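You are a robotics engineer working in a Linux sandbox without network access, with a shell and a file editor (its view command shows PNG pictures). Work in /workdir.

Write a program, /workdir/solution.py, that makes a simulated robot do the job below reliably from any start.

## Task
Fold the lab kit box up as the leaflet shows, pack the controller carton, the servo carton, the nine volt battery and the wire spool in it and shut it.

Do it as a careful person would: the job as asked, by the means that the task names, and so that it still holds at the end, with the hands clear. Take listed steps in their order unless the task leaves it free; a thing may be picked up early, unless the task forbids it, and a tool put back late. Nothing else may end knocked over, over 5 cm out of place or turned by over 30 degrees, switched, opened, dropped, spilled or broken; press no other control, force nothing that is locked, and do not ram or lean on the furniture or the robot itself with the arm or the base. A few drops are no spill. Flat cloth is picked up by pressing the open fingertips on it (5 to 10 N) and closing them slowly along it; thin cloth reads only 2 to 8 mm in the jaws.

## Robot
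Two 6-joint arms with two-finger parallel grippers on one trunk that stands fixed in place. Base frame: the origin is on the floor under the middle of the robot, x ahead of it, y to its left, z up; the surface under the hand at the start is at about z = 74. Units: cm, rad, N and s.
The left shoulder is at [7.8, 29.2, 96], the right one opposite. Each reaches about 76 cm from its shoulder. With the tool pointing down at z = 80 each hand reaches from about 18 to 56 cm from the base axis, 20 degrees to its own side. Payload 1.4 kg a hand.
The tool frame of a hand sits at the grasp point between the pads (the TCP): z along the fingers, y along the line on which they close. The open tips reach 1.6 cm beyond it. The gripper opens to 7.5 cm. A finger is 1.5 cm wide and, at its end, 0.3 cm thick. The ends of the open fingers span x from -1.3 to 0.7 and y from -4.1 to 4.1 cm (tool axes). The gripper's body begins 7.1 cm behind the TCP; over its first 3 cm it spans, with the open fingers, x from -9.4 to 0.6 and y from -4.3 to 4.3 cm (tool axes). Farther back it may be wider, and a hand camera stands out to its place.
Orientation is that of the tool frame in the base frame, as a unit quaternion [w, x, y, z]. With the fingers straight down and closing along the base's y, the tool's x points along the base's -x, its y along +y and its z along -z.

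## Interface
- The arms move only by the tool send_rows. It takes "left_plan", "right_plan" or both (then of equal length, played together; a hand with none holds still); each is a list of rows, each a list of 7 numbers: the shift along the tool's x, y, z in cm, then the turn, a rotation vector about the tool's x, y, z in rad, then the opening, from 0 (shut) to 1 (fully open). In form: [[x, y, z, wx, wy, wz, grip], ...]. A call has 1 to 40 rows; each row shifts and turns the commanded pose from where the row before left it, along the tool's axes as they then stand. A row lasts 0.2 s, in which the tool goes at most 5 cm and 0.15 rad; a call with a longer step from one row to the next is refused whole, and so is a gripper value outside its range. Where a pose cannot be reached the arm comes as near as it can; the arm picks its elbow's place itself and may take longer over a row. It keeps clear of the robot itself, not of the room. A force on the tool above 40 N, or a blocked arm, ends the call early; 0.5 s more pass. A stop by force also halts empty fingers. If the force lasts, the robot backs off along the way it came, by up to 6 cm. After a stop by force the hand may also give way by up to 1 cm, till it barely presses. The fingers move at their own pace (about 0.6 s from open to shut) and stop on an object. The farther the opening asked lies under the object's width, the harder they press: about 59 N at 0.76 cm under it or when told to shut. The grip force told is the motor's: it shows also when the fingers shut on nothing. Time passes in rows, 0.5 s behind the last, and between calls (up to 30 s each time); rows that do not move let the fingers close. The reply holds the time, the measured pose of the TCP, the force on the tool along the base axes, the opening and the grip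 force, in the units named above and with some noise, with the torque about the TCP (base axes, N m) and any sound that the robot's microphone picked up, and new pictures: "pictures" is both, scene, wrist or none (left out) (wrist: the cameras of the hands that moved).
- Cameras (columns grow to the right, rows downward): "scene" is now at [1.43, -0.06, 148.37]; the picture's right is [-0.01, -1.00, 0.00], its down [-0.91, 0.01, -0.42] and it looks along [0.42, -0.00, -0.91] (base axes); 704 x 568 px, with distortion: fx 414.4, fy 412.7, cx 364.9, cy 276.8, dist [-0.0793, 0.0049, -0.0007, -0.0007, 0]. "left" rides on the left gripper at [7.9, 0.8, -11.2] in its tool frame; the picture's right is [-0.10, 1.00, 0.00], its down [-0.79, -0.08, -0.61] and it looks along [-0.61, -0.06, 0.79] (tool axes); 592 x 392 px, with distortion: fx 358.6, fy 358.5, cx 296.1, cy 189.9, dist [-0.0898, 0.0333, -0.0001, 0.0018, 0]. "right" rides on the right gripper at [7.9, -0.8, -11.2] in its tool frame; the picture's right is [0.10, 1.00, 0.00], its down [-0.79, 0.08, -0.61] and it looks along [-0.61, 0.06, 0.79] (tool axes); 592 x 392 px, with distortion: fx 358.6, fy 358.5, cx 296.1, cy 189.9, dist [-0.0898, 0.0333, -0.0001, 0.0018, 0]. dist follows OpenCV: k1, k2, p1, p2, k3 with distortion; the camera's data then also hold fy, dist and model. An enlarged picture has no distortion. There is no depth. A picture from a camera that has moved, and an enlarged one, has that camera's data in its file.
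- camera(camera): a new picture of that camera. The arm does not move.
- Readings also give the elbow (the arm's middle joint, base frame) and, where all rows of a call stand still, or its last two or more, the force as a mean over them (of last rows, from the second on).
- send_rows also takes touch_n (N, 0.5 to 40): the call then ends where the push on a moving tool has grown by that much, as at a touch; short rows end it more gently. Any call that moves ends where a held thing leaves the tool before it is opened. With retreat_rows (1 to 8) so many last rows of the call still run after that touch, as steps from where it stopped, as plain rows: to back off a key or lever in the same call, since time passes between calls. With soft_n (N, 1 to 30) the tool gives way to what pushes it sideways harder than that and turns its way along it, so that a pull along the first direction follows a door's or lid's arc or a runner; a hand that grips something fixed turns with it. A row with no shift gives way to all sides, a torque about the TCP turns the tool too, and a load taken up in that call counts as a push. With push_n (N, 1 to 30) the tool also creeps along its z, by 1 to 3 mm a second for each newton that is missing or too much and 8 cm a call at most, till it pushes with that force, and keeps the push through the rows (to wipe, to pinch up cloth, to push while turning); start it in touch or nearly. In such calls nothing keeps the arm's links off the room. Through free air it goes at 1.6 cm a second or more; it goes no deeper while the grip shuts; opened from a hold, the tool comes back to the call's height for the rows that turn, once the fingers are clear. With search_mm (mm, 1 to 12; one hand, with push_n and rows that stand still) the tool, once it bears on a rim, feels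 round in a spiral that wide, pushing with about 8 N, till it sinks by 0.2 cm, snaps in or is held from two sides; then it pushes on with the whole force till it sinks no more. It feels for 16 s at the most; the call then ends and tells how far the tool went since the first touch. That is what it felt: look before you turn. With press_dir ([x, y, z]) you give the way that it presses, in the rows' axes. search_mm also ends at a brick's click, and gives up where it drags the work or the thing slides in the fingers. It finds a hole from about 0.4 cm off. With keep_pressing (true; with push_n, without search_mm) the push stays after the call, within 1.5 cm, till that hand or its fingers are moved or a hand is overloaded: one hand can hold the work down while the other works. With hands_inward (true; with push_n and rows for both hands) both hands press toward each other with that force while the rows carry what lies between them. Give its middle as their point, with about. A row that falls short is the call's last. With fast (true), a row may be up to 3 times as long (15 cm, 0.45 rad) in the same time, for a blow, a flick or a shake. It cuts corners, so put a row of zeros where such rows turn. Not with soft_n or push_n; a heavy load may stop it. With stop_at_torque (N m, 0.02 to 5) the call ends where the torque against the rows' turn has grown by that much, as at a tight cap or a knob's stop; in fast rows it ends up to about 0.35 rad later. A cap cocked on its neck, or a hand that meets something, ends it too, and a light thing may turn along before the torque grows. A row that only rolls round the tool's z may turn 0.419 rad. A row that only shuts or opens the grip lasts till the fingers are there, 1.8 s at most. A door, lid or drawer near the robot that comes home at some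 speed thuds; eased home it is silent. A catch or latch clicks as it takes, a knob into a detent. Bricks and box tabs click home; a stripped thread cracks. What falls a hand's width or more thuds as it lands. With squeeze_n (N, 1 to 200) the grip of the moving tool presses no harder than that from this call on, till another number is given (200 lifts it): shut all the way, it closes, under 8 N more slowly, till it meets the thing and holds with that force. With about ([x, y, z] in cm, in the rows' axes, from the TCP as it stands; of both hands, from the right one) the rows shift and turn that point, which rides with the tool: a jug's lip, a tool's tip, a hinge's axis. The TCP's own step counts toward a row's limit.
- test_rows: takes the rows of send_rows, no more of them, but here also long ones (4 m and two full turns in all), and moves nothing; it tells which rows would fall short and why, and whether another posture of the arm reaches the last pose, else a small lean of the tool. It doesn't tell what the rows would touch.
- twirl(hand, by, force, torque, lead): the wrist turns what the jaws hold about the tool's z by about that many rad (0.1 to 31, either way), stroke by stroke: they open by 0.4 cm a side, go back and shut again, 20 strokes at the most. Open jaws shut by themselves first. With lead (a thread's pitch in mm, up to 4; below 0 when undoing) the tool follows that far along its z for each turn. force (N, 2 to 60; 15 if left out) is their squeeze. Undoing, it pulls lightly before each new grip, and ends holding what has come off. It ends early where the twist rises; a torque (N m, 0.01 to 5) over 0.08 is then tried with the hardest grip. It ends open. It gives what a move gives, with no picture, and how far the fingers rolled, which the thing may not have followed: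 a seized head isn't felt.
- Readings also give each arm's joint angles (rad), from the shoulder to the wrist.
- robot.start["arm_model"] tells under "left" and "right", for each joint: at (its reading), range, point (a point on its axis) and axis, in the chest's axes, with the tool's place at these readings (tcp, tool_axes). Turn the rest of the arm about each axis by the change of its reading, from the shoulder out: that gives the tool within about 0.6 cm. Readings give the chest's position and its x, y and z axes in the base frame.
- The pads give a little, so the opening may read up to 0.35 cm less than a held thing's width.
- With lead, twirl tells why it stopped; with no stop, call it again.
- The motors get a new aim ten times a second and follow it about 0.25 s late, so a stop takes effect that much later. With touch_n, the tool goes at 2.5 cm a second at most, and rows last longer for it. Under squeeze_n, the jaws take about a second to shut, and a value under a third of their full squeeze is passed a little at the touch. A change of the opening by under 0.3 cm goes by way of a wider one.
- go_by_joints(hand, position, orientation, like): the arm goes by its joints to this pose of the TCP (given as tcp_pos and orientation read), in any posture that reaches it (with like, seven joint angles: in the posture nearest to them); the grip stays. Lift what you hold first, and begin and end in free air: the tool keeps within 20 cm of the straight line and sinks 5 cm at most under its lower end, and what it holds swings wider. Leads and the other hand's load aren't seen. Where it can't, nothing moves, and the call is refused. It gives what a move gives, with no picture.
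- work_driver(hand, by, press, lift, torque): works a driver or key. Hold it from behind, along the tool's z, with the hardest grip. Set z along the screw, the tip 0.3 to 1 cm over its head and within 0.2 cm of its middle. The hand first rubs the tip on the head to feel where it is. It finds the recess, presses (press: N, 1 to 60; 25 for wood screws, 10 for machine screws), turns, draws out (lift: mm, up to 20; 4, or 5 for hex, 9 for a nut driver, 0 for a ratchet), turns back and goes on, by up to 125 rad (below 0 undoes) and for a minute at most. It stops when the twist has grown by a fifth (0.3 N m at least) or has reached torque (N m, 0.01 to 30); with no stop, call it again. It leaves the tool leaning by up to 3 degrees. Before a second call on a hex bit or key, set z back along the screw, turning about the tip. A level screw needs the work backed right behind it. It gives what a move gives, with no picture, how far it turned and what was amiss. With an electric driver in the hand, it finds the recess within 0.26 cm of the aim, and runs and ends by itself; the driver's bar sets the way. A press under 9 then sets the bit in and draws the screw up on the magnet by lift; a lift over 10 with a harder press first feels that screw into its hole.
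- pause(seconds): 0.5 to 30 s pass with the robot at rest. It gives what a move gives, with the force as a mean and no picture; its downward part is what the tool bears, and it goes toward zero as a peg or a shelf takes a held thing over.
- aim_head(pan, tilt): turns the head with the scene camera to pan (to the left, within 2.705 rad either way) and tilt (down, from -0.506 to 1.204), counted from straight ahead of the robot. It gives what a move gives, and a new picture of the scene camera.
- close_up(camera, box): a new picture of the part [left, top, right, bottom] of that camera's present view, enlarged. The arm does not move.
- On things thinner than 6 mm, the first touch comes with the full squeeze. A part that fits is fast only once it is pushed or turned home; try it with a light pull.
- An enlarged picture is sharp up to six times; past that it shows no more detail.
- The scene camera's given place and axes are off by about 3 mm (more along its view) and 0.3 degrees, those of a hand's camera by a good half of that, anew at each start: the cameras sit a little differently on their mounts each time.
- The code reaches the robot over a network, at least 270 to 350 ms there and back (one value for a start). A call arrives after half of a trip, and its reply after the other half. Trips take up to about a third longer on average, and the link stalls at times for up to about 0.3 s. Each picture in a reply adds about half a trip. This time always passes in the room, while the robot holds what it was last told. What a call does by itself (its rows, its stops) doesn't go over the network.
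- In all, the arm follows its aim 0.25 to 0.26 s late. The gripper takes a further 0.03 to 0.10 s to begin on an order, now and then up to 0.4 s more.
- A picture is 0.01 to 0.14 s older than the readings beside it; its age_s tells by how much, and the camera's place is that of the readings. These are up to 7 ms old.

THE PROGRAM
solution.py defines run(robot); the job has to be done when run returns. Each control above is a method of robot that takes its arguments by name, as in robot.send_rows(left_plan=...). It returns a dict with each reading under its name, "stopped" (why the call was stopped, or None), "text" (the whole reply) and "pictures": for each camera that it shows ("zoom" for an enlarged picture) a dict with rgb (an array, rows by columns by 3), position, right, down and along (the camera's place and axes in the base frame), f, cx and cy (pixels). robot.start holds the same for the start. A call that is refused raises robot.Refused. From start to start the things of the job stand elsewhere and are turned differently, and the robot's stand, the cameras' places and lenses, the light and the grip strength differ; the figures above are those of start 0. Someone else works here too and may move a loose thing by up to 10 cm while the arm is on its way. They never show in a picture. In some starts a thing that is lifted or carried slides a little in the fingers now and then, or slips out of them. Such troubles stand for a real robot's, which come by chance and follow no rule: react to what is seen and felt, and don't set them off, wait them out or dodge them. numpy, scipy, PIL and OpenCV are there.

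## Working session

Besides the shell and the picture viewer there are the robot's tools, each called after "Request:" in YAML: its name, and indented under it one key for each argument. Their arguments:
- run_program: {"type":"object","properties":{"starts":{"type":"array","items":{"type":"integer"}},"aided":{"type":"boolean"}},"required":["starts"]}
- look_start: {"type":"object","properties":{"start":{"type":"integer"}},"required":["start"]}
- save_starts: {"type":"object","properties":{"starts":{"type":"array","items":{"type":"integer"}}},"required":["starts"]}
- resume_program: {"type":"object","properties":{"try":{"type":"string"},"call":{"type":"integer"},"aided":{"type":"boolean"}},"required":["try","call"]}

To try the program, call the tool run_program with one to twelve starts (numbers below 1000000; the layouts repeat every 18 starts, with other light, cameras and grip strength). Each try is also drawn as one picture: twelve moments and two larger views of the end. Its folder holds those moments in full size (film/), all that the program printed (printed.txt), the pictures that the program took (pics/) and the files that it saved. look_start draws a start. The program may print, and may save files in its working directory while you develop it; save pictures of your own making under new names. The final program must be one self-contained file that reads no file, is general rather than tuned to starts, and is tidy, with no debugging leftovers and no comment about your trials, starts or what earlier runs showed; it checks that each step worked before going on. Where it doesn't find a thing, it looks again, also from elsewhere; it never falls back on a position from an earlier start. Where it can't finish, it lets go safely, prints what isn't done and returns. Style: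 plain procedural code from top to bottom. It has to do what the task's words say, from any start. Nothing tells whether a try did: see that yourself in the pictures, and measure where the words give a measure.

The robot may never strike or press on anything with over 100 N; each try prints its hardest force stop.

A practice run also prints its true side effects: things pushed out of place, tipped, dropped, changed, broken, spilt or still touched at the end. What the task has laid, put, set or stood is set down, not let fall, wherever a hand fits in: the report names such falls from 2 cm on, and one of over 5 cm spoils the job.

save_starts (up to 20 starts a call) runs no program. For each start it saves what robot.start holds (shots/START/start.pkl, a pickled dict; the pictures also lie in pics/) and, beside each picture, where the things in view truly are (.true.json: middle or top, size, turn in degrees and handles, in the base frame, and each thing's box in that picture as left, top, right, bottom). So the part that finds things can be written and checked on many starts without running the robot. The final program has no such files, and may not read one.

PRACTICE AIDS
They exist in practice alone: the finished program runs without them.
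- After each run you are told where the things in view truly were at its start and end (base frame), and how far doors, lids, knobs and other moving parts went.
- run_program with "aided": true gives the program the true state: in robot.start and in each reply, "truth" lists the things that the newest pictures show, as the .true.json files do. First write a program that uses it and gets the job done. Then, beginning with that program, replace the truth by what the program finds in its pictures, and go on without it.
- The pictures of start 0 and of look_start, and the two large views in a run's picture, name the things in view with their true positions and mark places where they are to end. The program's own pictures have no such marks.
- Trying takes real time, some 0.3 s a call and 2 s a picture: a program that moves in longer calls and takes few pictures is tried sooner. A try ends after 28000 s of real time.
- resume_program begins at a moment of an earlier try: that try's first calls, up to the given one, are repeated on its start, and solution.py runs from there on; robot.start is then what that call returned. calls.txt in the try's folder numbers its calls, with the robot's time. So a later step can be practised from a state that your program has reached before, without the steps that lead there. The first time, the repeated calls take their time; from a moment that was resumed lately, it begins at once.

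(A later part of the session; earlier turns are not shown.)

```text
truly, at the end (base frame, cm): lab kit box middle [39.2, 4.4, 74.1], turned 174.0 degrees; servo carton middle [43.1, 7.4, 75.3], turned 174.0 degrees; lab kit box wall top middle [40.0, 11.7, 79.5], turned to 89.7 degrees (shut 90.0, open 0.0); lab kit box front wall middle [40.0, 12.1, 76.8], turned to 89.5 degrees (shut 90.0, open 0.0); lab kit box inner wall middle [40.0, 11.4, 76.8], turned to 89.5 degrees (shut 90.0, open 0.0); lab kit box lid flap middle [39.9, 10.9, 77.1], turned to 86.9 degrees (shut 90.0, open 0.0); lab kit box right side middle [29.6, 5.5, 76.8], turned to 89.7 degrees (shut 90.0, open 0.0); lab kit box right lid wing middle [30.0, 5.0, 77.4], turned to 90.2 degrees (shut 90.0, open 0.0)
truly, parts that move: lab kit box right side turns from 90 (shut) to 0 (open) degrees: 0 at the start, 0 to 160.2 on the way, 89.7 at the end; lab kit box left front ear turns from 90 (shut) to 0 (open) degrees: -0 at the start, -74.9 to 141.6 on the way, 89.6 at the end; lab kit box front wall turns from 90 (shut) to 0 (open) degrees: -0 at the start, -0.1 to 91.1 on the way, 89.5 at the end; lab kit box wall top turns from 90 (shut) to 0 (open) degrees: -0 at the start, -0 to 96.6 on the way, 89.7 at the end; lab kit box inner wall turns from 90 (shut) to 0 (open) degrees: -0 at the start, -0 to 108.2 on the way, 89.5 at the end; lab kit box right front ear turns from 90 (shut) to 0 (open) degrees: -0 at the start, -75.8 to 141.6 on the way, 89.6 at the end; lab kit box left side turns from 90 (shut) to 0 (open) degrees: 0 at the start, 0 to 159.9 on the way, 89.2 at the end; lab kit box right back ear turns from 90 (shut) to 0 (open) degrees: 0 at the start, -75.8 to 157.3 on the way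, 89.5 at the end
The box is folded, packed and shut.

start 104: the program ran to its end; ended at 1021 s after 350 calls; force stops 0; side effects: none; picture: runs/072_start104/film.png
truly, at the start (base frame, cm): lab kit box middle [38.9, -3.6, 74.1], turned -79.0 degrees; controller carton middle [31.5, 35.4, 75.0], turned -151.0 degrees; lab kit box inside top [39.0, -3.5, 74.3], turned -79.0 degrees; servo carton middle [42.0, 19.5, 75.0], turned -138.0 degrees; nine volt battery middle [29.4, -27.6, 74.8], turned 153.0 degrees; wire spool middle [21.0, -22.7, 75.0], turned 137.0 degrees; lab kit box left front ear middle [26.5, 6.6, 74.1], turned to -0.0 degrees (shut 90.0, open 0.0); lab kit box wall top middle [25.8, -6.1, 74.1], turned to -0.0 degrees (shut 90.0, open 0.0); lab kit box left side middle [36.6, 8.5, 74.1], turned to 0.0 degrees (shut 90.0, open 0.0); lab kit box inner wall middle [22.9, -6.6, 74.1], turned to -0.0 degrees (shut 90.0, open 0.0); lab kit box front wall middle [28.7, -5.5, 74.1], turned to -0.0 degrees (shut 90.0, open 0.0); lab kit box right front ear middle [31.1, -17.6, 74.1], turned to -0.0 degrees (shut 90.0, open 0.0); lab kit box right side middle [41.2, -15.7, 74.1], turned to 0.0 degrees (shut 90.0, open 0.0); lab kit box left back ear middle [46.6, 10.4, 74.1], turned to 0.0 degrees (shut 90.0, open 0.0); lab kit box back wall middle [49.0, -1.6, 74.1], turned to -0.0 degrees (shut 90.0, open 0.0); lab kit box right back ear middle [51.3, -13.7, 74.1], turned to 0.0 degrees (shut 90.0, open 0.0)
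truly, at the end (base frame, cm): lab kit box middle [39.2, 3.7, 74.1], turned 173.0 degrees; wire spool middle [41.7, 0.3, 75.3], turned -90.0 degrees; lab kit box wall top middle [40.1, 11.0, 79.5], turned to 90.5 degrees (shut 90.0, open 0.0); box leaflet middle [64.3, 44.3, 87.3], turned -81.0 degrees; lab kit box front wall middle [40.1, 11.3, 76.8], turned to 89.5 degrees (shut 90.0, open 0.0); lab kit box inner wall middle [40.0, 10.6, 76.8], turned to 88.7 degrees (shut 90.0, open 0.0); lab kit box lid flap middle [40.0, 10.1, 77.2], turned to 87.0 degrees (shut 90.0, open 0.0); lab kit box right side middle [29.6, 4.9, 76.8], turned to 89.9 degrees (shut 90.0, open 0.0); lab kit box right lid wing middle [30.0, 4.4, 77.4], turned to 90.0 degrees (shut 90.0, open 0.0)
truly, parts that move: lab kit box left front ear turns from 90 (shut) to 0 (open) degrees: -0 at the start, -77 to 142 on the way, 89.6 at the end; lab kit box wall top turns from 90 (shut) to 0 (open) degrees: -0 at the start, -0 to 97.2 on the way, 90.5 at the end; lab kit box left side turns from 90 (shut) to 0 (open) degrees: 0 at the start, 0 to 160.5 on the way, 89.7 at the end; lab kit box inner wall turns from 90 (shut) to 0 (open) degrees: -0 at the start, -0 to 111.9 on the way, 88.7 at the end; lab kit box front wall turns from 90 (shut) to 0 (open) degrees: -0 at the start, -0.1 to 90.9 on the way, 89.5 at the end; lab kit box right front ear turns from 90 (shut) to 0 (open) degrees: -0 at the start, -75.2 to 141.5 on the way, 89.6 at the end; lab kit box right side turns from 90 (shut) to 0 (open) degrees: 0 at the start, 0 to 160 on the way, 89.9 at the end; lab kit box left back ear turns from 90 (shut) to 0 (open) degrees: 0 at the start, -77 to 158 on the way, 89.5 at the end
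the wire spool slipped out
The box is folded, packed and shut.

start 105: the program ran to its end; ended at 1020 s after 343 calls; force stops 0; side effects: none; picture: runs/072_start105/film.png
truly, at the start (base frame, cm): lab kit box middle [40.0, 3.8, 74.1], turned -166.0 degrees; controller carton middle [37.6, 43.0, 75.0], turned -162.0 degrees; lab kit box inside top [40.0, 3.6, 74.3], turned -166.0 degrees; servo carton middle [32.6, 29.4, 75.0], turned -101.0 degrees; nine volt battery middle [21.4, -7.0, 74.8], turned 169.0 degrees; wire spool middle [25.4, -23.9, 75.0], turned 53.0 degrees; lab kit box inner wall middle [36.0, 19.6, 74.1], turned to -0.0 degrees (shut 90.0, open 0.0); lab kit box wall top middle [36.7, 16.7, 74.1], turned to -0.0 degrees (shut 90.0, open 0.0); lab kit box front wall middle [37.5, 13.8, 74.1], turned to -0.0 degrees (shut 90.0, open 0.0); lab kit box right front ear middle [25.5, 10.8, 74.1], turned to -0.0 degrees (shut 90.0, open 0.0); lab kit box right side middle [28.0, 0.8, 74.1], turned to 0.0 degrees (shut 90.0, open 0.0); lab kit box right back ear middle [30.5, -9.1, 74.1], turned to 0.0 degrees (shut 90.0, open 0.0); lab kit box left front ear middle [49.4, 16.7, 74.1], turned to -0.0 degrees (shut 90.0, open 0.0); lab kit box back wall middle [42.4, -6.2, 74.1], turned to -0.0 degrees (shut 90.0, open 0.0); lab kit box right lid wing middle [34.0, -18.7, 74.1], turned to 0.0 degrees (shut 90.0, open 0.0); lab kit box left side middle [51.9, 6.8, 74.1], turned to 0.0 degrees (shut 90.0, open 0.0)
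truly, at the end (base frame, cm): lab kit box middle [39.1, 4.1, 74.1], turned 174.0 degrees; controller carton middle [35.0, 6.6, 75.3], turned 174.0 degrees; nine volt battery middle [34.5, 0.5, 75.1], turned 173.0 degrees; lab kit box wall top middle [39.9, 11.4, 79.5], turned to 88.6 degrees (shut 90.0, open 0.0); lab kit box front wall middle [39.9, 11.7, 76.8], turned to 89.5 degrees (shut 90.0, open 0.0); lab kit box inner wall middle [39.8, 11.0, 76.9], turned to 90.6 degrees (shut 90.0, open 0.0); box leaflet middle [63.3, 55.6, 87.3], turned -91.0 degrees; lab kit box lid flap middle [39.8, 10.6, 77.1], turned to 86.9 degrees (shut 90.0, open 0.0); lab kit box right side middle [29.5, 5.1, 76.8], turned to 89.7 degrees (shut 90.0, open 0.0); lab kit box right lid wing middle [29.9, 4.6, 77.4], turned to 90.1 degrees (shut 90.0, open 0.0)
truly, parts that move: lab kit box inner wall turns from 90 (shut) to 0 (open) degrees: -0 at the start, -0 to 110.6 on the way, 90.6 at the end; lab kit box wall top turns from 90 (shut) to 0 (open) degrees: -0 at the start, -0 to 90.1 on the way, 88.6 at the end; lab kit box front wall turns from 90 (shut) to 0 (open) degrees: -0 at the start, -0.1 to 91.1 on the way, 89.5 at the end; lab kit box right front ear turns from 90 (shut) to 0 (open) degrees: -0 at the start, -76.4 to 141.8 on the way, 89.6 at the end; lab kit box right side turns from 90 (shut) to 0 (open) degrees: 0 at the start, 0 to 160.4 on the way, 89.7 at the end; lab kit box right back ear turns from 90 (shut) to 0 (open) degrees: 0 at the start, -76.3 to 157.3 on the way, 89.5 at the end; lab kit box left front ear turns from 90 (shut) to 0 (open) degrees: -0 at the start, -75.2 to 141.4 on the way, 89.6 at the end; lab kit box back wall turns from 90 (shut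) to 0 (open) degrees: -0 at the start, -1.1 to 90.5 on the way, 87.6 at the end
The box is folded, packed and shut.

start 106: the program ran to its end; ended at 997 s after 330 calls; force stops 0; side effects: none; picture: runs/072_start106/film.png
truly, at the start (base frame, cm): lab kit box middle [39.3, -4.5, 74.1], turned -69.0 degrees; controller carton middle [34.2, 14.1, 75.0], turned -178.0 degrees; lab kit box inside top [39.5, -4.5, 74.3], turned -69.0 degrees; servo carton middle [27.8, 23.7, 75.0], turned -111.0 degrees; nine volt battery middle [41.7, -41.6, 74.8], turned 132.0 degrees; wire spool middle [26.9, -29.3, 75.0], turned -98.0 degrees; lab kit box right front ear middle [34.1, -19.7, 74.1], turned to -0.0 degrees (shut 90.0, open 0.0); lab kit box left front ear middle [25.4, 3.3, 74.1], turned to -0.0 degrees (shut 90.0, open 0.0); lab kit box right side middle [43.7, -16.0, 74.1], turned to 0.0 degrees (shut 90.0, open 0.0); lab kit box wall top middle [26.9, -9.3, 74.1], turned to -0.0 degrees (shut 90.0, open 0.0); lab kit box inner wall middle [24.1, -10.3, 74.1], turned to -0.0 degrees (shut 90.0, open 0.0); lab kit box front wall middle [29.7, -8.2, 74.1], turned to -0.0 degrees (shut 90.0, open 0.0); lab kit box left side middle [34.9, 7.0, 74.1], turned to 0.0 degrees (shut 90.0, open 0.0); lab kit box left back ear middle [44.5, 10.6, 74.1], turned to 0.0 degrees (shut 90.0, open 0.0); lab kit box right back ear middle [53.3, -12.4, 74.1], turned to 0.0 degrees (shut 90.0, open 0.0); lab kit box back wall middle [49.0, -0.9, 74.1], turned to -0.0 degrees (shut 90.0, open 0.0)
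truly, at the end (base frame, cm): lab kit box middle [39.0, 4.0, 74.1], turned 174.0 degrees; servo carton middle [42.9, 6.9, 75.3], turned 176.0 degrees; lab kit box wall top middle [39.8, 11.3, 79.4], turned to 91.1 degrees (shut 90.0, open 0.0); lab kit box front wall middle [39.8, 11.7, 76.8], turned to 89.5 degrees (shut 90.0, open 0.0); lab kit box inner wall middle [39.7, 10.9, 76.8], turned to 88.2 degrees (shut 90.0, open 0.0); lab kit box lid flap middle [39.7, 10.5, 77.2], turned to 87.1 degrees (shut 90.0, open 0.0); lab kit box right side middle [29.4, 5.0, 76.8], turned to 89.7 degrees (shut 90.0, open 0.0); lab kit box right lid wing middle [29.8, 4.6, 77.4], turned to 89.3 degrees (shut 90.0, open 0.0)
truly, parts that move: lab kit box right front ear turns from 90 (shut) to 0 (open) degrees: -0 at the start, -76.2 to 141.8 on the way, 89.6 at the end; lab kit box left front ear turns from 90 (shut) to 0 (open) degrees: -0 at the start, -77.1 to 141.7 on the way, 89.6 at the end; lab kit box right side turns from 90 (shut) to 0 (open) degrees: 0 at the start, 0 to 160.3 on the way, 89.7 at the end; lab kit box wall top turns from 90 (shut) to 0 (open) degrees: -0 at the start, -0 to 95.1 on the way, 91.1 at the end; lab kit box inner wall turns from 90 (shut) to 0 (open) degrees: -0 at the start, -0 to 110.3 on the way, 88.2 at the end; lab kit box front wall turns from 90 (shut) to 0 (open) degrees: -0 at the start, -0.1 to 91 on the way, 89.5 at the end; lab kit box left side turns from 90 (shut) to 0 (open) degrees: 0 at the start, 0 to 160.6 on the way, 89.4 at the end; lab kit box left back ear turns from 90 (shut) to 0 (open) degrees: 0 at the start, -77 to 148.8 on the way, 89.5 at the end
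The box is folded, packed and shut.

start 107: the program ran to its end; ended at 985 s after 338 calls; force stops 0; side effects: none; picture: runs/072_start107/film.png
truly, at the start (base frame, cm): lab kit box middle [42.3, 5.3, 74.1], turned -85.0 degrees; controller carton middle [34.1, 37.4, 75.0], turned 147.0 degrees; lab kit box inside top [42.5, 5.3, 74.3], turned -85.0 degrees; servo carton middle [45.8, 29.2, 75.0], turned 92.0 degrees; nine volt battery middle [34.3, -15.4, 74.8], turned 24.0 degrees; wire spool middle [43.7, -24.8, 75.0], turned -83.0 degrees; lab kit box right front ear middle [33.2, -7.9, 74.1], turned to -0.0 degrees (shut 90.0, open 0.0); lab kit box inner wall middle [26.1, 3.8, 74.1], turned to -0.0 degrees (shut 90.0, open 0.0); lab kit box wall top middle [29.0, 4.1, 74.1], turned to -0.0 degrees (shut 90.0, open 0.0); lab kit box front wall middle [32.0, 4.3, 74.1], turned to -0.0 degrees (shut 90.0, open 0.0); lab kit box left front ear middle [31.0, 16.6, 74.1], turned to -0.0 degrees (shut 90.0, open 0.0); lab kit box left side middle [41.2, 17.5, 74.1], turned to 0.0 degrees (shut 90.0, open 0.0); lab kit box right side middle [43.4, -7.0, 74.1], turned to 0.0 degrees (shut 90.0, open 0.0); lab kit box left back ear middle [51.4, 18.4, 74.1], turned to 0.0 degrees (shut 90.0, open 0.0); lab kit box right back ear middle [53.6, -6.1, 74.1], turned to 0.0 degrees (shut 90.0, open 0.0); lab kit box back wall middle [52.6, 6.2, 74.1], turned to -0.0 degrees (shut 90.0, open 0.0)
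truly, at the end (base frame, cm): lab kit box middle [39.2, 4.3, 74.1], turned 174.0 degrees; servo carton middle [42.9, 7.0, 75.3], turned 174.0 degrees; lab kit box wall top middle [39.9, 11.6, 79.4], turned to 90.8 degrees (shut 90.0, open 0.0); lab kit box front wall middle [40.0, 12.0, 76.8], turned to 89.5 degrees (shut 90.0, open 0.0); lab kit box inner wall middle [39.9, 11.3, 76.8], turned to 88.4 degrees (shut 90.0, open 0.0); lab kit box lid flap middle [39.9, 10.8, 77.1], turned to 86.8 degrees (shut 90.0, open 0.0); box leaflet middle [66.1, 51.4, 87.3], turned -69.0 degrees; lab kit box right side middle [29.6, 5.3, 76.8], turned to 90.0 degrees (shut 90.0, open 0.0); lab kit box right lid wing middle [30.0, 4.9, 77.3], turned to 90.1 degrees (shut 90.0, open 0.0)
truly, parts that move: lab kit box right front ear turns from 90 (shut) to 0 (open) degrees: -0 at the start, -75.6 to 141.7 on the way, 89.6 at the end; lab kit box inner wall turns from 90 (shut) to 0 (open) degrees: -0 at the start, -0 to 110.8 on the way, 88.4 at the end; lab kit box wall top turns from 90 (shut) to 0 (open) degrees: -0 at the start, -0 to 97.3 on the way, 90.8 at the end; lab kit box front wall turns from 90 (shut) to 0 (open) degrees: -0 at the start, -0.1 to 90.9 on the way, 89.5 at the end; lab kit box left front ear turns from 90 (shut) to 0 (open) degrees: -0 at the start, -76 to 142.4 on the way, 89.6 at the end; lab kit box left side turns from 90 (shut) to 0 (open) degrees: 0 at the start, 0 to 160.2 on the way, 90 at the end; lab kit box right side turns from 90 (shut) to 0 (open) degrees: 0 at the start, 0 to 160.1 on the way, 90 at the end; lab kit box left back ear turns from 90 (shut) to 0 (open) degrees: 0 at the start, -76 to 158.1 on the way, 89.5 at the end
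The box is folded, packed and shut.

start 108: the program ran to its end; ended at 1000 s after 339 calls; force stops 0; side effects: none; picture: runs/072_start108/film.png
truly, at the start (base frame, cm): lab kit box middle [34.6, 5.3, 74.1], turned -63.0 degrees; controller carton middle [47.5, 33.2, 75.0], turned 7.0 degrees; lab kit box inside top [34.8, 5.4, 74.3], turned -63.0 degrees; servo carton middle [26.7, 33.4, 75.0], turned 98.0 degrees; nine volt battery middle [23.8, -18.6, 74.8], turned 8.0 degrees; wire spool middle [42.8, -32.7, 75.0], turned 70.0 degrees; lab kit box left back ear middle [38.1, 20.9, 74.1], turned to 0.0 degrees (shut 90.0, open 0.0); lab kit box left side middle [29.0, 16.2, 74.1], turned to 0.0 degrees (shut 90.0, open 0.0); lab kit box back wall middle [43.8, 10.0, 74.1], turned to -0.0 degrees (shut 90.0, open 0.0); lab kit box left lid wing middle [47.7, 24.6, 74.1], turned to 0.0 degrees (shut 90.0, open 0.0); lab kit box right front ear middle [31.2, -10.4, 74.1], turned to -0.0 degrees (shut 90.0, open 0.0); lab kit box left front ear middle [19.9, 11.5, 74.1], turned to -0.0 degrees (shut 90.0, open 0.0); lab kit box lid middle [52.5, 14.5, 74.1], turned to 0.0 degrees (shut 90.0, open 0.0); lab kit box right side middle [40.3, -5.7, 74.1], turned to 0.0 degrees (shut 90.0, open 0.0); lab kit box front wall middle [25.5, 0.5, 74.1], turned to -0.0 degrees (shut 90.0, open 0.0); lab kit box wall top middle [22.8, -0.8, 74.1], turned to -0.0 degrees (shut 90.0, open 0.0)
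truly, at the end (base frame, cm): lab kit box middle [39.1, 4.0, 74.1], turned 174.0 degrees; servo carton middle [42.7, 7.1, 75.3], turned 176.0 degrees; lab kit box wall top middle [39.8, 11.3, 79.5], turned to 89.1 degrees (shut 90.0, open 0.0); lab kit box front wall middle [39.9, 11.7, 76.8], turned to 89.5 degrees (shut 90.0, open 0.0); lab kit box inner wall middle [39.8, 11.0, 76.9], turned to 90.1 degrees (shut 90.0, open 0.0); lab kit box lid flap middle [39.7, 10.5, 77.1], turned to 86.9 degrees (shut 90.0, open 0.0); lab kit box right side middle [29.5, 5.0, 76.8], turned to 90.0 degrees (shut 90.0, open 0.0); lab kit box right lid wing middle [29.9, 4.6, 77.4], turned to 90.0 degrees (shut 90.0, open 0.0)
truly, parts that move: lab kit box left back ear turns from 90 (shut) to 0 (open) degrees: 0 at the start, -75 to 151.9 on the way, 87.4 at the end; lab kit box left side turns from 90 (shut) to 0 (open) degrees: 0 at the start, 0 to 159.9 on the way, 90 at the end; lab kit box back wall turns from 90 (shut) to 0 (open) degrees: -0 at the start, -1.1 to 90.5 on the way, 87.6 at the end; lab kit box left lid wing turns from 90 (shut) to 0 (open) degrees: 0 at the start, -0.1 to 155.9 on the way, 91.1 at the end; lab kit box right front ear turns from 90 (shut) to 0 (open) degrees: -0 at the start, -77.3 to 141.6 on the way, 89.6 at the end; lab kit box left front ear turns from 90 (shut) to 0 (open) degrees: -0 at the start, -75 to 141.7 on the way, 89.6 at the end; lab kit box lid turns from 90 (shut) to 0 (open) degrees: 0 at the start, -0.1 to 92.9 on the way, 92.9 at the end; lab kit box right side turns from 90 (shut) to 0 (open) degrees: 0 at the start, 0 to 160.6 on the way, 90 at the end
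The box is folded, packed and shut.

start 109: the program ran to its end; ended at 1002 s after 346 calls; force stops 0; side effects: none; picture: runs/072_start109/film.png
truly, at the start (base frame, cm): lab kit box middle [44.2, -3.1, 74.1], turned -90.0 degrees; controller carton middle [46.8, 19.0, 75.0], turned 73.0 degrees; lab kit box inside top [44.4, -3.1, 74.3], turned -90.0 degrees; servo carton middle [28.6, 23.3, 75.0], turned 162.0 degrees; nine volt battery middle [36.8, -27.4, 74.8], turned -122.0 degrees; wire spool middle [53.8, -24.2, 75.0], turned 45.0 degrees; lab kit box right front ear middle [34.0, -15.4, 74.1], turned to -0.0 degrees (shut 90.0, open 0.0); lab kit box wall top middle [30.9, -3.1, 74.1], turned to -0.0 degrees (shut 90.0, open 0.0); lab kit box inner wall middle [28.0, -3.2, 74.1], turned to -0.0 degrees (shut 90.0, open 0.0); lab kit box front wall middle [33.9, -3.1, 74.1], turned to -0.0 degrees (shut 90.0, open 0.0); lab kit box right side middle [44.2, -15.5, 74.1], turned to 0.0 degrees (shut 90.0, open 0.0); lab kit box left front ear middle [33.9, 9.2, 74.1], turned to -0.0 degrees (shut 90.0, open 0.0); lab kit box left side middle [44.2, 9.2, 74.1], turned to 0.0 degrees (shut 90.0, open 0.0); lab kit box right back ear middle [54.5, -15.4, 74.1], turned to 0.0 degrees (shut 90.0, open 0.0); lab kit box back wall middle [54.5, -3.1, 74.1], turned to -0.0 degrees (shut 90.0, open 0.0); lab kit box left back ear middle [54.5, 9.2, 74.1], turned to 0.0 degrees (shut 90.0, open 0.0)
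truly, at the end (base frame, cm): lab kit box middle [39.4, 3.8, 74.1], turned 174.0 degrees; controller carton middle [34.9, 6.4, 75.3], turned 174.0 degrees; servo carton middle [42.7, 6.9, 75.3], turned 174.0 degrees; lab kit box wall top middle [40.2, 11.2, 79.5], turned to 90.0 degrees (shut 90.0, open 0.0); lab kit box front wall middle [40.2, 11.5, 76.8], turned to 89.5 degrees (shut 90.0, open 0.0); lab kit box inner wall middle [40.1, 10.8, 76.8], turned to 89.2 degrees (shut 90.0, open 0.0); lab kit box lid flap middle [40.1, 10.3, 77.2], turned to 87.1 degrees (shut 90.0, open 0.0); lab kit box right side middle [29.8, 4.9, 76.8], turned to 89.7 degrees (shut 90.0, open 0.0); lab kit box right lid wing middle [30.2, 4.4, 77.4], turned to 89.7 degrees (shut 90.0, open 0.0)
truly, parts that move: lab kit box right front ear turns from 90 (shut) to 0 (open) degrees: -0 at the start, -75.1 to 141.7 on the way, 89.6 at the end; lab kit box wall top turns from 90 (shut) to 0 (open) degrees: -0 at the start, -0 to 96.5 on the way, 90 at the end; lab kit box inner wall turns from 90 (shut) to 0 (open) degrees: -0 at the start, -0 to 110.4 on the way, 89.2 at the end; lab kit box front wall turns from 90 (shut) to 0 (open) degrees: -0 at the start, -0.1 to 90.9 on the way, 89.5 at the end; lab kit box right side turns from 90 (shut) to 0 (open) degrees: 0 at the start, 0 to 160 on the way, 89.7 at the end; lab kit box left front ear turns from 90 (shut) to 0 (open) degrees: -0 at the start, -76.5 to 142.3 on the way, 89.6 at the end; lab kit box left side turns from 90 (shut) to 0 (open) degrees: 0 at the start, 0 to 160.4 on the way, 89.3 at the end; lab kit box right back ear turns from 90 (shut) to 0 (open) degrees: 0 at the start, -75.1 to 157.4 on the way, 89.5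 at the end
The box is folded, packed and shut.

start 110: the program ran to its end; ended at 1090 s after 372 calls; force stops 0; side effects: none; picture: runs/072_start110/film.png
truly, at the start (base frame, cm): lab kit box middle [40.1, 1.2, 74.1], turned -56.0 degrees; controller carton middle [33.7, 36.7, 75.0], turned 170.0 degrees; lab kit box inside top [40.3, 1.3, 74.3], turned -56.0 degrees; servo carton middle [30.4, 27.1, 75.0], turned 51.0 degrees; nine volt battery middle [24.7, -34.5, 74.8], turned 154.0 degrees; wire spool middle [33.4, -26.3, 75.0], turned -180.0 degrees; lab kit box inner wall middle [26.7, -8.0, 74.1], turned to -0.0 degrees (shut 90.0, open 0.0); lab kit box wall top middle [29.2, -6.3, 74.1], turned to -0.0 degrees (shut 90.0, open 0.0); lab kit box left side middle [33.2, 11.4, 74.1], turned to 0.0 degrees (shut 90.0, open 0.0); lab kit box front wall middle [31.6, -4.6, 74.1], turned to -0.0 degrees (shut 90.0, open 0.0); lab kit box left front ear middle [24.7, 5.5, 74.1], turned to -0.0 degrees (shut 90.0, open 0.0); lab kit box right front ear middle [38.6, -14.8, 74.1], turned to -0.0 degrees (shut 90.0, open 0.0); lab kit box left back ear middle [41.6, 17.1, 74.1], turned to 0.0 degrees (shut 90.0, open 0.0); lab kit box back wall middle [48.7, 7.0, 74.1], turned to -0.0 degrees (shut 90.0, open 0.0); lab kit box right side middle [47.1, -9.0, 74.1], turned to 0.0 degrees (shut 90.0, open 0.0); lab kit box left lid wing middle [50.7, 22.0, 74.1], turned to 0.0 degrees (shut 90.0, open 0.0)
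truly, at the end (base frame, cm): lab kit box middle [39.0, 4.0, 74.1], turned 175.0 degrees; servo carton middle [42.7, 7.1, 75.3], turned -5.0 degrees; lab kit box wall top middle [39.7, 11.3, 79.5], turned to 90.2 degrees (shut 90.0, open 0.0); lab kit box front wall middle [39.7, 11.6, 76.8], turned to 89.5 degrees (shut 90.0, open 0.0); lab kit box inner wall middle [39.6, 10.9, 76.8], turned to 89.1 degrees (shut 90.0, open 0.0); lab kit box lid flap middle [39.6, 10.5, 77.2], turned to 87.1 degrees (shut 90.0, open 0.0); box leaflet middle [66.6, 47.8, 87.3], turned -69.0 degrees; lab kit box right side middle [29.4, 4.8, 76.8], turned to 89.7 degrees (shut 90.0, open 0.0); lab kit box right lid wing middle [29.9, 4.4, 77.4], turned to 91.1 degrees (shut 90.0, open 0.0)
truly, parts that move: lab kit box inner wall turns from 90 (shut) to 0 (open) degrees: -0 at the start, -0 to 110.2 on the way, 89.1 at the end; lab kit box wall top turns from 90 (shut) to 0 (open) degrees: -0 at the start, -0 to 97.9 on the way, 90.2 at the end; lab kit box left side turns from 90 (shut) to 0 (open) degrees: 0 at the start, 0 to 160.5 on the way, 89.3 at the end; lab kit box front wall turns from 90 (shut) to 0 (open) degrees: -0 at the start, -0.1 to 90.9 on the way, 89.5 at the end; lab kit box left front ear turns from 90 (shut) to 0 (open) degrees: -0 at the start, -76.7 to 142 on the way, 89.6 at the end; lab kit box right front ear turns from 90 (shut) to 0 (open) degrees: -0 at the start, -75.2 to 141.6 on the way, 89.6 at the end; lab kit box left back ear turns from 90 (shut) to 0 (open) degrees: 0 at the start, -76.7 to 152.7 on the way, 89.5 at the end; lab kit box back wall turns from 90 (shut) to 0 (open) degrees: -0 at the start, -1.2 to 90.5 on the way, 87.6 at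 the end
the wire spool slipped out
the wire spool was not gripped
The box is folded, packed and shut.

start 111: the program ran to its end; ended at 1062 s after 370 calls; force stops 0; side effects: none; picture: runs/072_start111/film.png
truly, at the start (base frame, cm): lab kit box middle [48.7, -3.6, 74.1], turned -151.0 degrees; controller carton middle [38.0, 34.3, 75.0], turned 49.0 degrees; lab kit box inside top [48.8, -3.8, 74.3], turned -151.0 degrees; servo carton middle [24.7, 7.1, 75.0], turned 138.0 degrees; nine volt battery middle [32.0, -20.6, 74.8], turned -46.0 degrees; wire spool middle [29.2, -37.0, 75.0], turned -41.0 degrees; lab kit box right front ear middle [33.0, -0.7, 74.1], turned to -0.0 degrees (shut 90.0, open 0.0); lab kit box inner wall middle [40.8, 10.5, 74.1], turned to -0.0 degrees (shut 90.0, open 0.0); lab kit box right side middle [38.0, -9.7, 74.1], turned to 0.0 degrees (shut 90.0, open 0.0); lab kit box wall top middle [42.2, 8.0, 74.1], turned to -0.0 degrees (shut 90.0, open 0.0); lab kit box right back ear middle [43.0, -18.6, 74.1], turned to 0.0 degrees (shut 90.0, open 0.0); lab kit box front wall middle [43.7, 5.4, 74.1], turned to -0.0 degrees (shut 90.0, open 0.0); lab kit box right lid wing middle [49.0, -27.0, 74.1], turned to 0.0 degrees (shut 90.0, open 0.0); lab kit box back wall middle [53.8, -12.6, 74.1], turned to -0.0 degrees (shut 90.0, open 0.0); lab kit box left front ear middle [54.4, 11.3, 74.1], turned to -0.0 degrees (shut 90.0, open 0.0); lab kit box lid middle [58.6, -21.2, 74.1], turned to 0.0 degrees (shut 90.0, open 0.0)
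truly, at the end (base frame, cm): lab kit box middle [38.9, 7.4, 74.1], turned 176.0 degrees; servo carton middle [42.5, 10.2, 75.3], turned 178.0 degrees; lab kit box wall top middle [39.4, 14.7, 79.5], turned to 90.4 degrees (shut 90.0, open 0.0); lab kit box front wall middle [39.4, 15.0, 76.8], turned to 89.5 degrees (shut 90.0, open 0.0); lab kit box inner wall middle [39.4, 14.3, 76.8], turned to 88.8 degrees (shut 90.0, open 0.0); lab kit box lid flap middle [39.3, 13.9, 77.1], turned to 86.7 degrees (shut 90.0, open 0.0); lab kit box right side middle [29.2, 8.1, 76.8], turned to 89.9 degrees (shut 90.0, open 0.0); lab kit box right lid wing middle [29.7, 7.6, 77.3], turned to 92.0 degrees (shut 90.0, open 0.0); box leaflet middle [66.0, 38.3, 87.3], turned -91.0 degrees; lab kit box lid middle [38.8, 6.7, 79.4], turned to 93.0 degrees (shut 90.0, open 0.0)
truly, parts that move: lab kit box right front ear turns from 90 (shut) to 0 (open) degrees: -0 at the start, -76.6 to 141.3 on the way, 89.6 at the end; lab kit box inner wall turns from 90 (shut) to 0 (open) degrees: -0 at the start, -0 to 110.4 on the way, 88.8 at the end; lab kit box right side turns from 90 (shut) to 0 (open) degrees: 0 at the start, 0 to 160.4 on the way, 89.9 at the end; lab kit box wall top turns from 90 (shut) to 0 (open) degrees: -0 at the start, -0 to 97.1 on the way, 90.4 at the end; lab kit box right back ear turns from 90 (shut) to 0 (open) degrees: 0 at the start, -76.6 to 158 on the way, 89.5 at the end; lab kit box front wall turns from 90 (shut) to 0 (open) degrees: -0 at the start, -0.1 to 91 on the way, 89.5 at the end; lab kit box right lid wing turns from 90 (shut) to 0 (open) degrees: 0 at the start, 0 to 157.5 on the way, 92 at the end; lab kit box back wall turns from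 90 (shut) to 0 (open) degrees: -0 at the start, -0.5 to 90.5 on the way, 87.7 at the end
the wire spool slipped out
the box does not look as it should
The box is folded, packed and shut.
```

```bash
cd /workdir; ls; ls runs | tail -15; ls runs/072_start111 runs/072_start111/pics | head -80; cat dev/mont.py; cmp solution.py dev/old/v072/solution.py; wc -l solution.py
```

```text
__pycache__
dev
pics
runs
shots
solution.py
start0
071_start48
071_start52
071_start53
072_start100
072_start101
072_start102
072_start103
072_start104
072_start105
072_start106
072_start107
072_start108
072_start109
072_start110
072_start111
runs/072_start111:
calls.txt
film
film.png
pics
printed.txt
solution.py

runs/072_start111/pics:
000_left.json
000_left.png
000_right.json
000_right.png
000_scene.json
000_scene.png
003_scene.json
003_scene.png
004_zoom.json
004_zoom.png
005_zoom.json
005_zoom.png
008_left.json
008_left.png
010_left.json
010_left.png
013_left.json
013_left.png
015_left.json
015_left.png
018_left.json
018_left.png
020_left.json
020_left.png
023_left.json
023_left.png
027_right.json
027_right.png
029_right.json
029_right.png
032_right.json
032_right.png
034_right.json
034_right.png
037_right.json
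037_right.png
039_right.json
039_right.png
042_right.json
042_right.png
044_zoom.json
044_zoom.png
045_scene.json
045_scene.png
046_scene.json
046_scene.png
047_zoom.json
047_zoom.png
048_scene.json
048_scene.png
049_zoom.json
049_zoom.png
050_scene.json
050_scene.png
051_zoom.json
051_zoom.png
052_scene.json
052_scene.png
053_zoom.json
053_zoom.png
056_right.json
056_right.png
064_scene.json
064_scene.png
065_zoom.json
065_zoom.png
067_right.json
067_right.png
075_scene.json
075_scene.png
076_zoom.json
import sys
from PIL import Image,ImageDraw
import os
def mont(files,out,cols=3,w=None):
    ims=[Image.open(f).convert('RGB') for f in files]
    if w: ims=[i.resize((w,int(i.height*w/i.width)),Image.LANCZOS) for i in ims]
    W=max(i.width for i in ims);H=max(i.height for i in ims)
    M=Image.new('RGB',(W*min(cols,len(ims)),H*((len(ims)+cols-1)//cols)))
    for k,i in enumerate(ims):
        ImageDraw.Draw(i).text((3,2),os.path.basename(files[k])[:-4],fill=(255,255,0))
        M.paste(i,(k%cols*W,k//cols*H))
    M.save(out)
if __name__=='__main__': mont(sys.argv[3:],'/tmp/a.png',int(sys.argv[1]),int(sys.argv[2]))
1590 solution.pycmp: dev/old/v072/solution.py: No such file or directory
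```

```bash
cd /workdir; for s in 100 102 104 110 111; do echo "== $s"; cat runs/072_start$s/printed.txt; done
```

```text
== 100
the servo carton was not gripped
The box is folded, packed and shut.
== 102
the nine volt battery slipped out
The box is folded, packed and shut.
== 104
the wire spool slipped out
The box is folded, packed and shut.
== 110
the wire spool slipped out
the wire spool was not gripped
The box is folded, packed and shut.
== 111
the wire spool slipped out
the box does not look as it should
The box is folded, packed and shut.
```

```bash
cd /workdir; ls dev/old/v072* ; cmp solution.py runs/072_start111/solution.py && echo same; ls runs/072_start111/film; ls runs/072_start111/pics | grep png | tr '\n' ' '
```

```text
p1.py
p2.py
p3.py
p4.py
p5.py
p6.py
pc.py
pl.py
same
00_0s.png
01_54s.png
02_100s.png
03_144s.png
04_236s.png
05_378s.png
06_593s.png
07_788s.png
08_878s.png
09_913s.png
10_970s.png
11_1062s.png
000_left.png 000_right.png 000_scene.png 003_scene.png 004_zoom.png 005_zoom.png 008_left.png 010_left.png 013_left.png 015_left.png 018_left.png 020_left.png 023_left.png 027_right.png 029_right.png 032_right.png 034_right.png 037_right.png 039_right.png 042_right.png 044_zoom.png 045_scene.png 046_scene.png 047_zoom.png 048_scene.png 049_zoom.png 050_scene.png 051_zoom.png 052_scene.png 053_zoom.png 056_right.png 064_scene.png 065_zoom.png 067_right.png 075_scene.png 076_zoom.png 078_left.png 086_scene.png 087_zoom.png 089_zoom.png 098_zoom.png 100_zoom.png 108_zoom.png 111_zoom.png 130_zoom.png 132_zoom.png 150_zoom.png 153_zoom.png 158_zoom.png 161_zoom.png 169_zoom.png 180_zoom.png 184_zoom.png 186_zoom.png 194_zoom.png 205_zoom.png 209_zoom.png 211_zoom.png 218_zoom.png 239_zoom.png 243_zoom.png 245_zoom.png 251_zoom.png 262_zoom.png 267_zoom.png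 275_zoom.png 280_zoom.png 288_zoom.png 293_zoom.png 301_zoom.png 306_zoom.png 311_zoom.png 312_scene.png 313_zoom.png 314_zoom.png 316_left.png 322_scene.png 323_zoom.png 324_zoom.png 325_scene.png 326_zoom.png 327_zoom.png 329_left.png 335_scene.png 336_zoom.png 337_zoom.png 338_scene.png 339_zoom.png 340_zoom.png 342_right.png 349_scene.png 350_zoom.png 351_zoom.png 352_scene.png 353_zoom.png 354_zoom.png 356_right.png 363_scene.png 364_zoom.png 366_scene.png 367_zoom.png 369_right.png 375_scene.png 376_zoom.png 377_zoom.png 380_scene.png 381_zoom.png 383_scene.png 384_zoom.png 385_zoom.png 387_right.png 394_scene.png 395_zoom.png 396_zoom.png 398_zoom.png 413_zoom.png 
```

View /workdir/runs/072_start111/film.png

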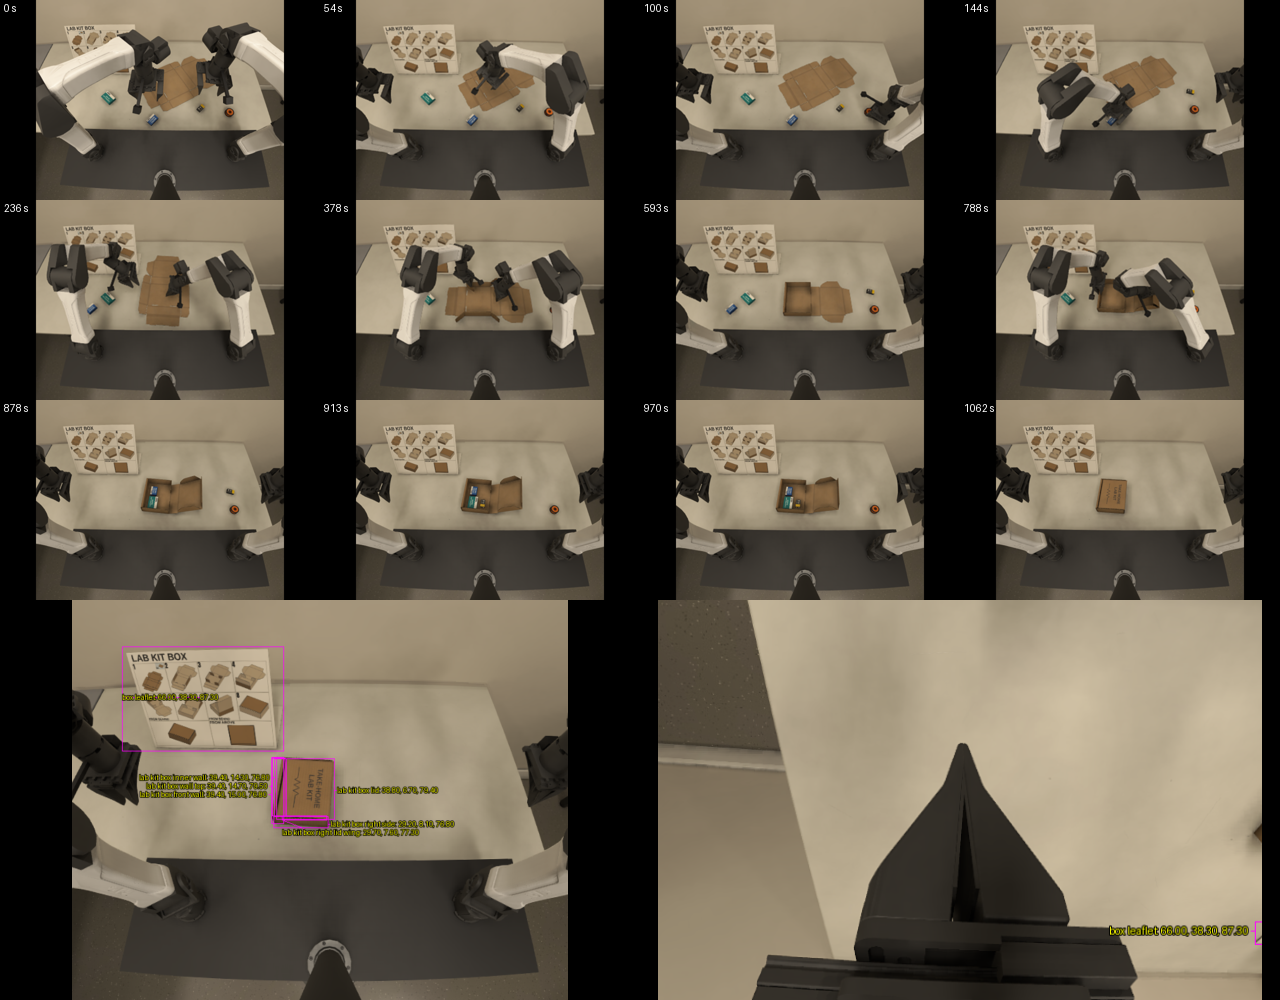

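```bash
cd /workdir; for s in $(seq 100 111); do echo $s $(ls runs/072_start$s/pics | grep zoom.png | tail -5 | tr '\n' ' '); done; tail -45 runs/072_start111/calls.txt | cut -c1-200
```

```text
100 364_zoom.png 374_zoom.png 375_zoom.png 377_zoom.png 392_zoom.png
101 341_zoom.png 351_zoom.png 352_zoom.png 354_zoom.png 369_zoom.png
102 373_zoom.png 383_zoom.png 384_zoom.png 386_zoom.png 401_zoom.png
103 363_zoom.png 373_zoom.png 374_zoom.png 376_zoom.png 391_zoom.png
104 366_zoom.png 375_zoom.png 376_zoom.png 378_zoom.png 393_zoom.png
105 358_zoom.png 368_zoom.png 369_zoom.png 371_zoom.png 386_zoom.png
106 346_zoom.png 356_zoom.png 357_zoom.png 359_zoom.png 374_zoom.png
107 353_zoom.png 363_zoom.png 364_zoom.png 366_zoom.png 381_zoom.png
108 354_zoom.png 364_zoom.png 365_zoom.png 367_zoom.png 382_zoom.png
109 362_zoom.png 372_zoom.png 373_zoom.png 375_zoom.png 390_zoom.png
110 387_zoom.png 397_zoom.png 398_zoom.png 400_zoom.png 415_zoom.png
111 385_zoom.png 395_zoom.png 396_zoom.png 398_zoom.png 413_zoom.png
326 947.9 s send_rows
327 948.2 s camera
328 951.6 s send_rows
329 954.4 s send_rows
330 959.6 s send_rows
331 962.6 s send_rows
332 964.3 s send_rows
333 964.6 s camera
334 965.1 s close_up
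335 966.6 s close_up
336 968.9 s go_by_joints
337 969.9 s go_by_joints
338 970.2 s camera
339 971.6 s close_up
340 976.4 s send_rows
341 976.7 s camera
342 977.2 s close_up
343 978.7 s close_up
344 984.6 s send_rows
345 984.9 s camera
346 987.5 s send_rows
347 990.4 s send_rows
348 999.3 s send_rows
349 1001.8 s send_rows
350 1004.2 s send_rows
351 1007.0 s send_rows
352 1007.3 s camera
353 1007.9 s close_up
354 1009.2 s close_up
355 1013.2 s send_rows
356 1013.5 s close_up
357 1017.2 s send_rows
358 1022.0 s send_rows
359 1027.3 s send_rows
360 1030.5 s send_rows
361 1034.3 s send_rows
362 1037.4 s send_rows
363 1039.6 s send_rows
364 1042.1 s send_rows
365 1045.1 s send_rows
366 1048.3 s send_rows
367 1051.6 s send_rows
368 1055.5 s send_rows
369 1061.3 s pause
370 1061.6 s close_up
```

```bash
cd /workdir; A=""; B=""; for s in $(seq 100 111); do f=($(ls runs/072_start$s/pics/*zoom.png | tail -4)); A="$A ${f[0]}"; B="$B ${f[3]}"; done; python3 dev/mont.py 4 400 $A; cp /tmp/a.png /tmp/packed.png; python3 dev/mont.py 4 400 $B; cp /tmp/a.png /tmp/shut.png; P=runs/072_start111/pics; python3 dev/mont.py 4 400 $P/363_scene.png $P/364_zoom.png $P/367_zoom.png $P/369_right.png $P/375_scene.png $P/376_zoom.png $P/377_zoom.png $P/380_scene.png $P/381_zoom.png $P/384_zoom.png $P/387_right.png $P/395_zoom.png; cp /tmp/a.png /tmp/s111.png
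```

```text
(no output)
```

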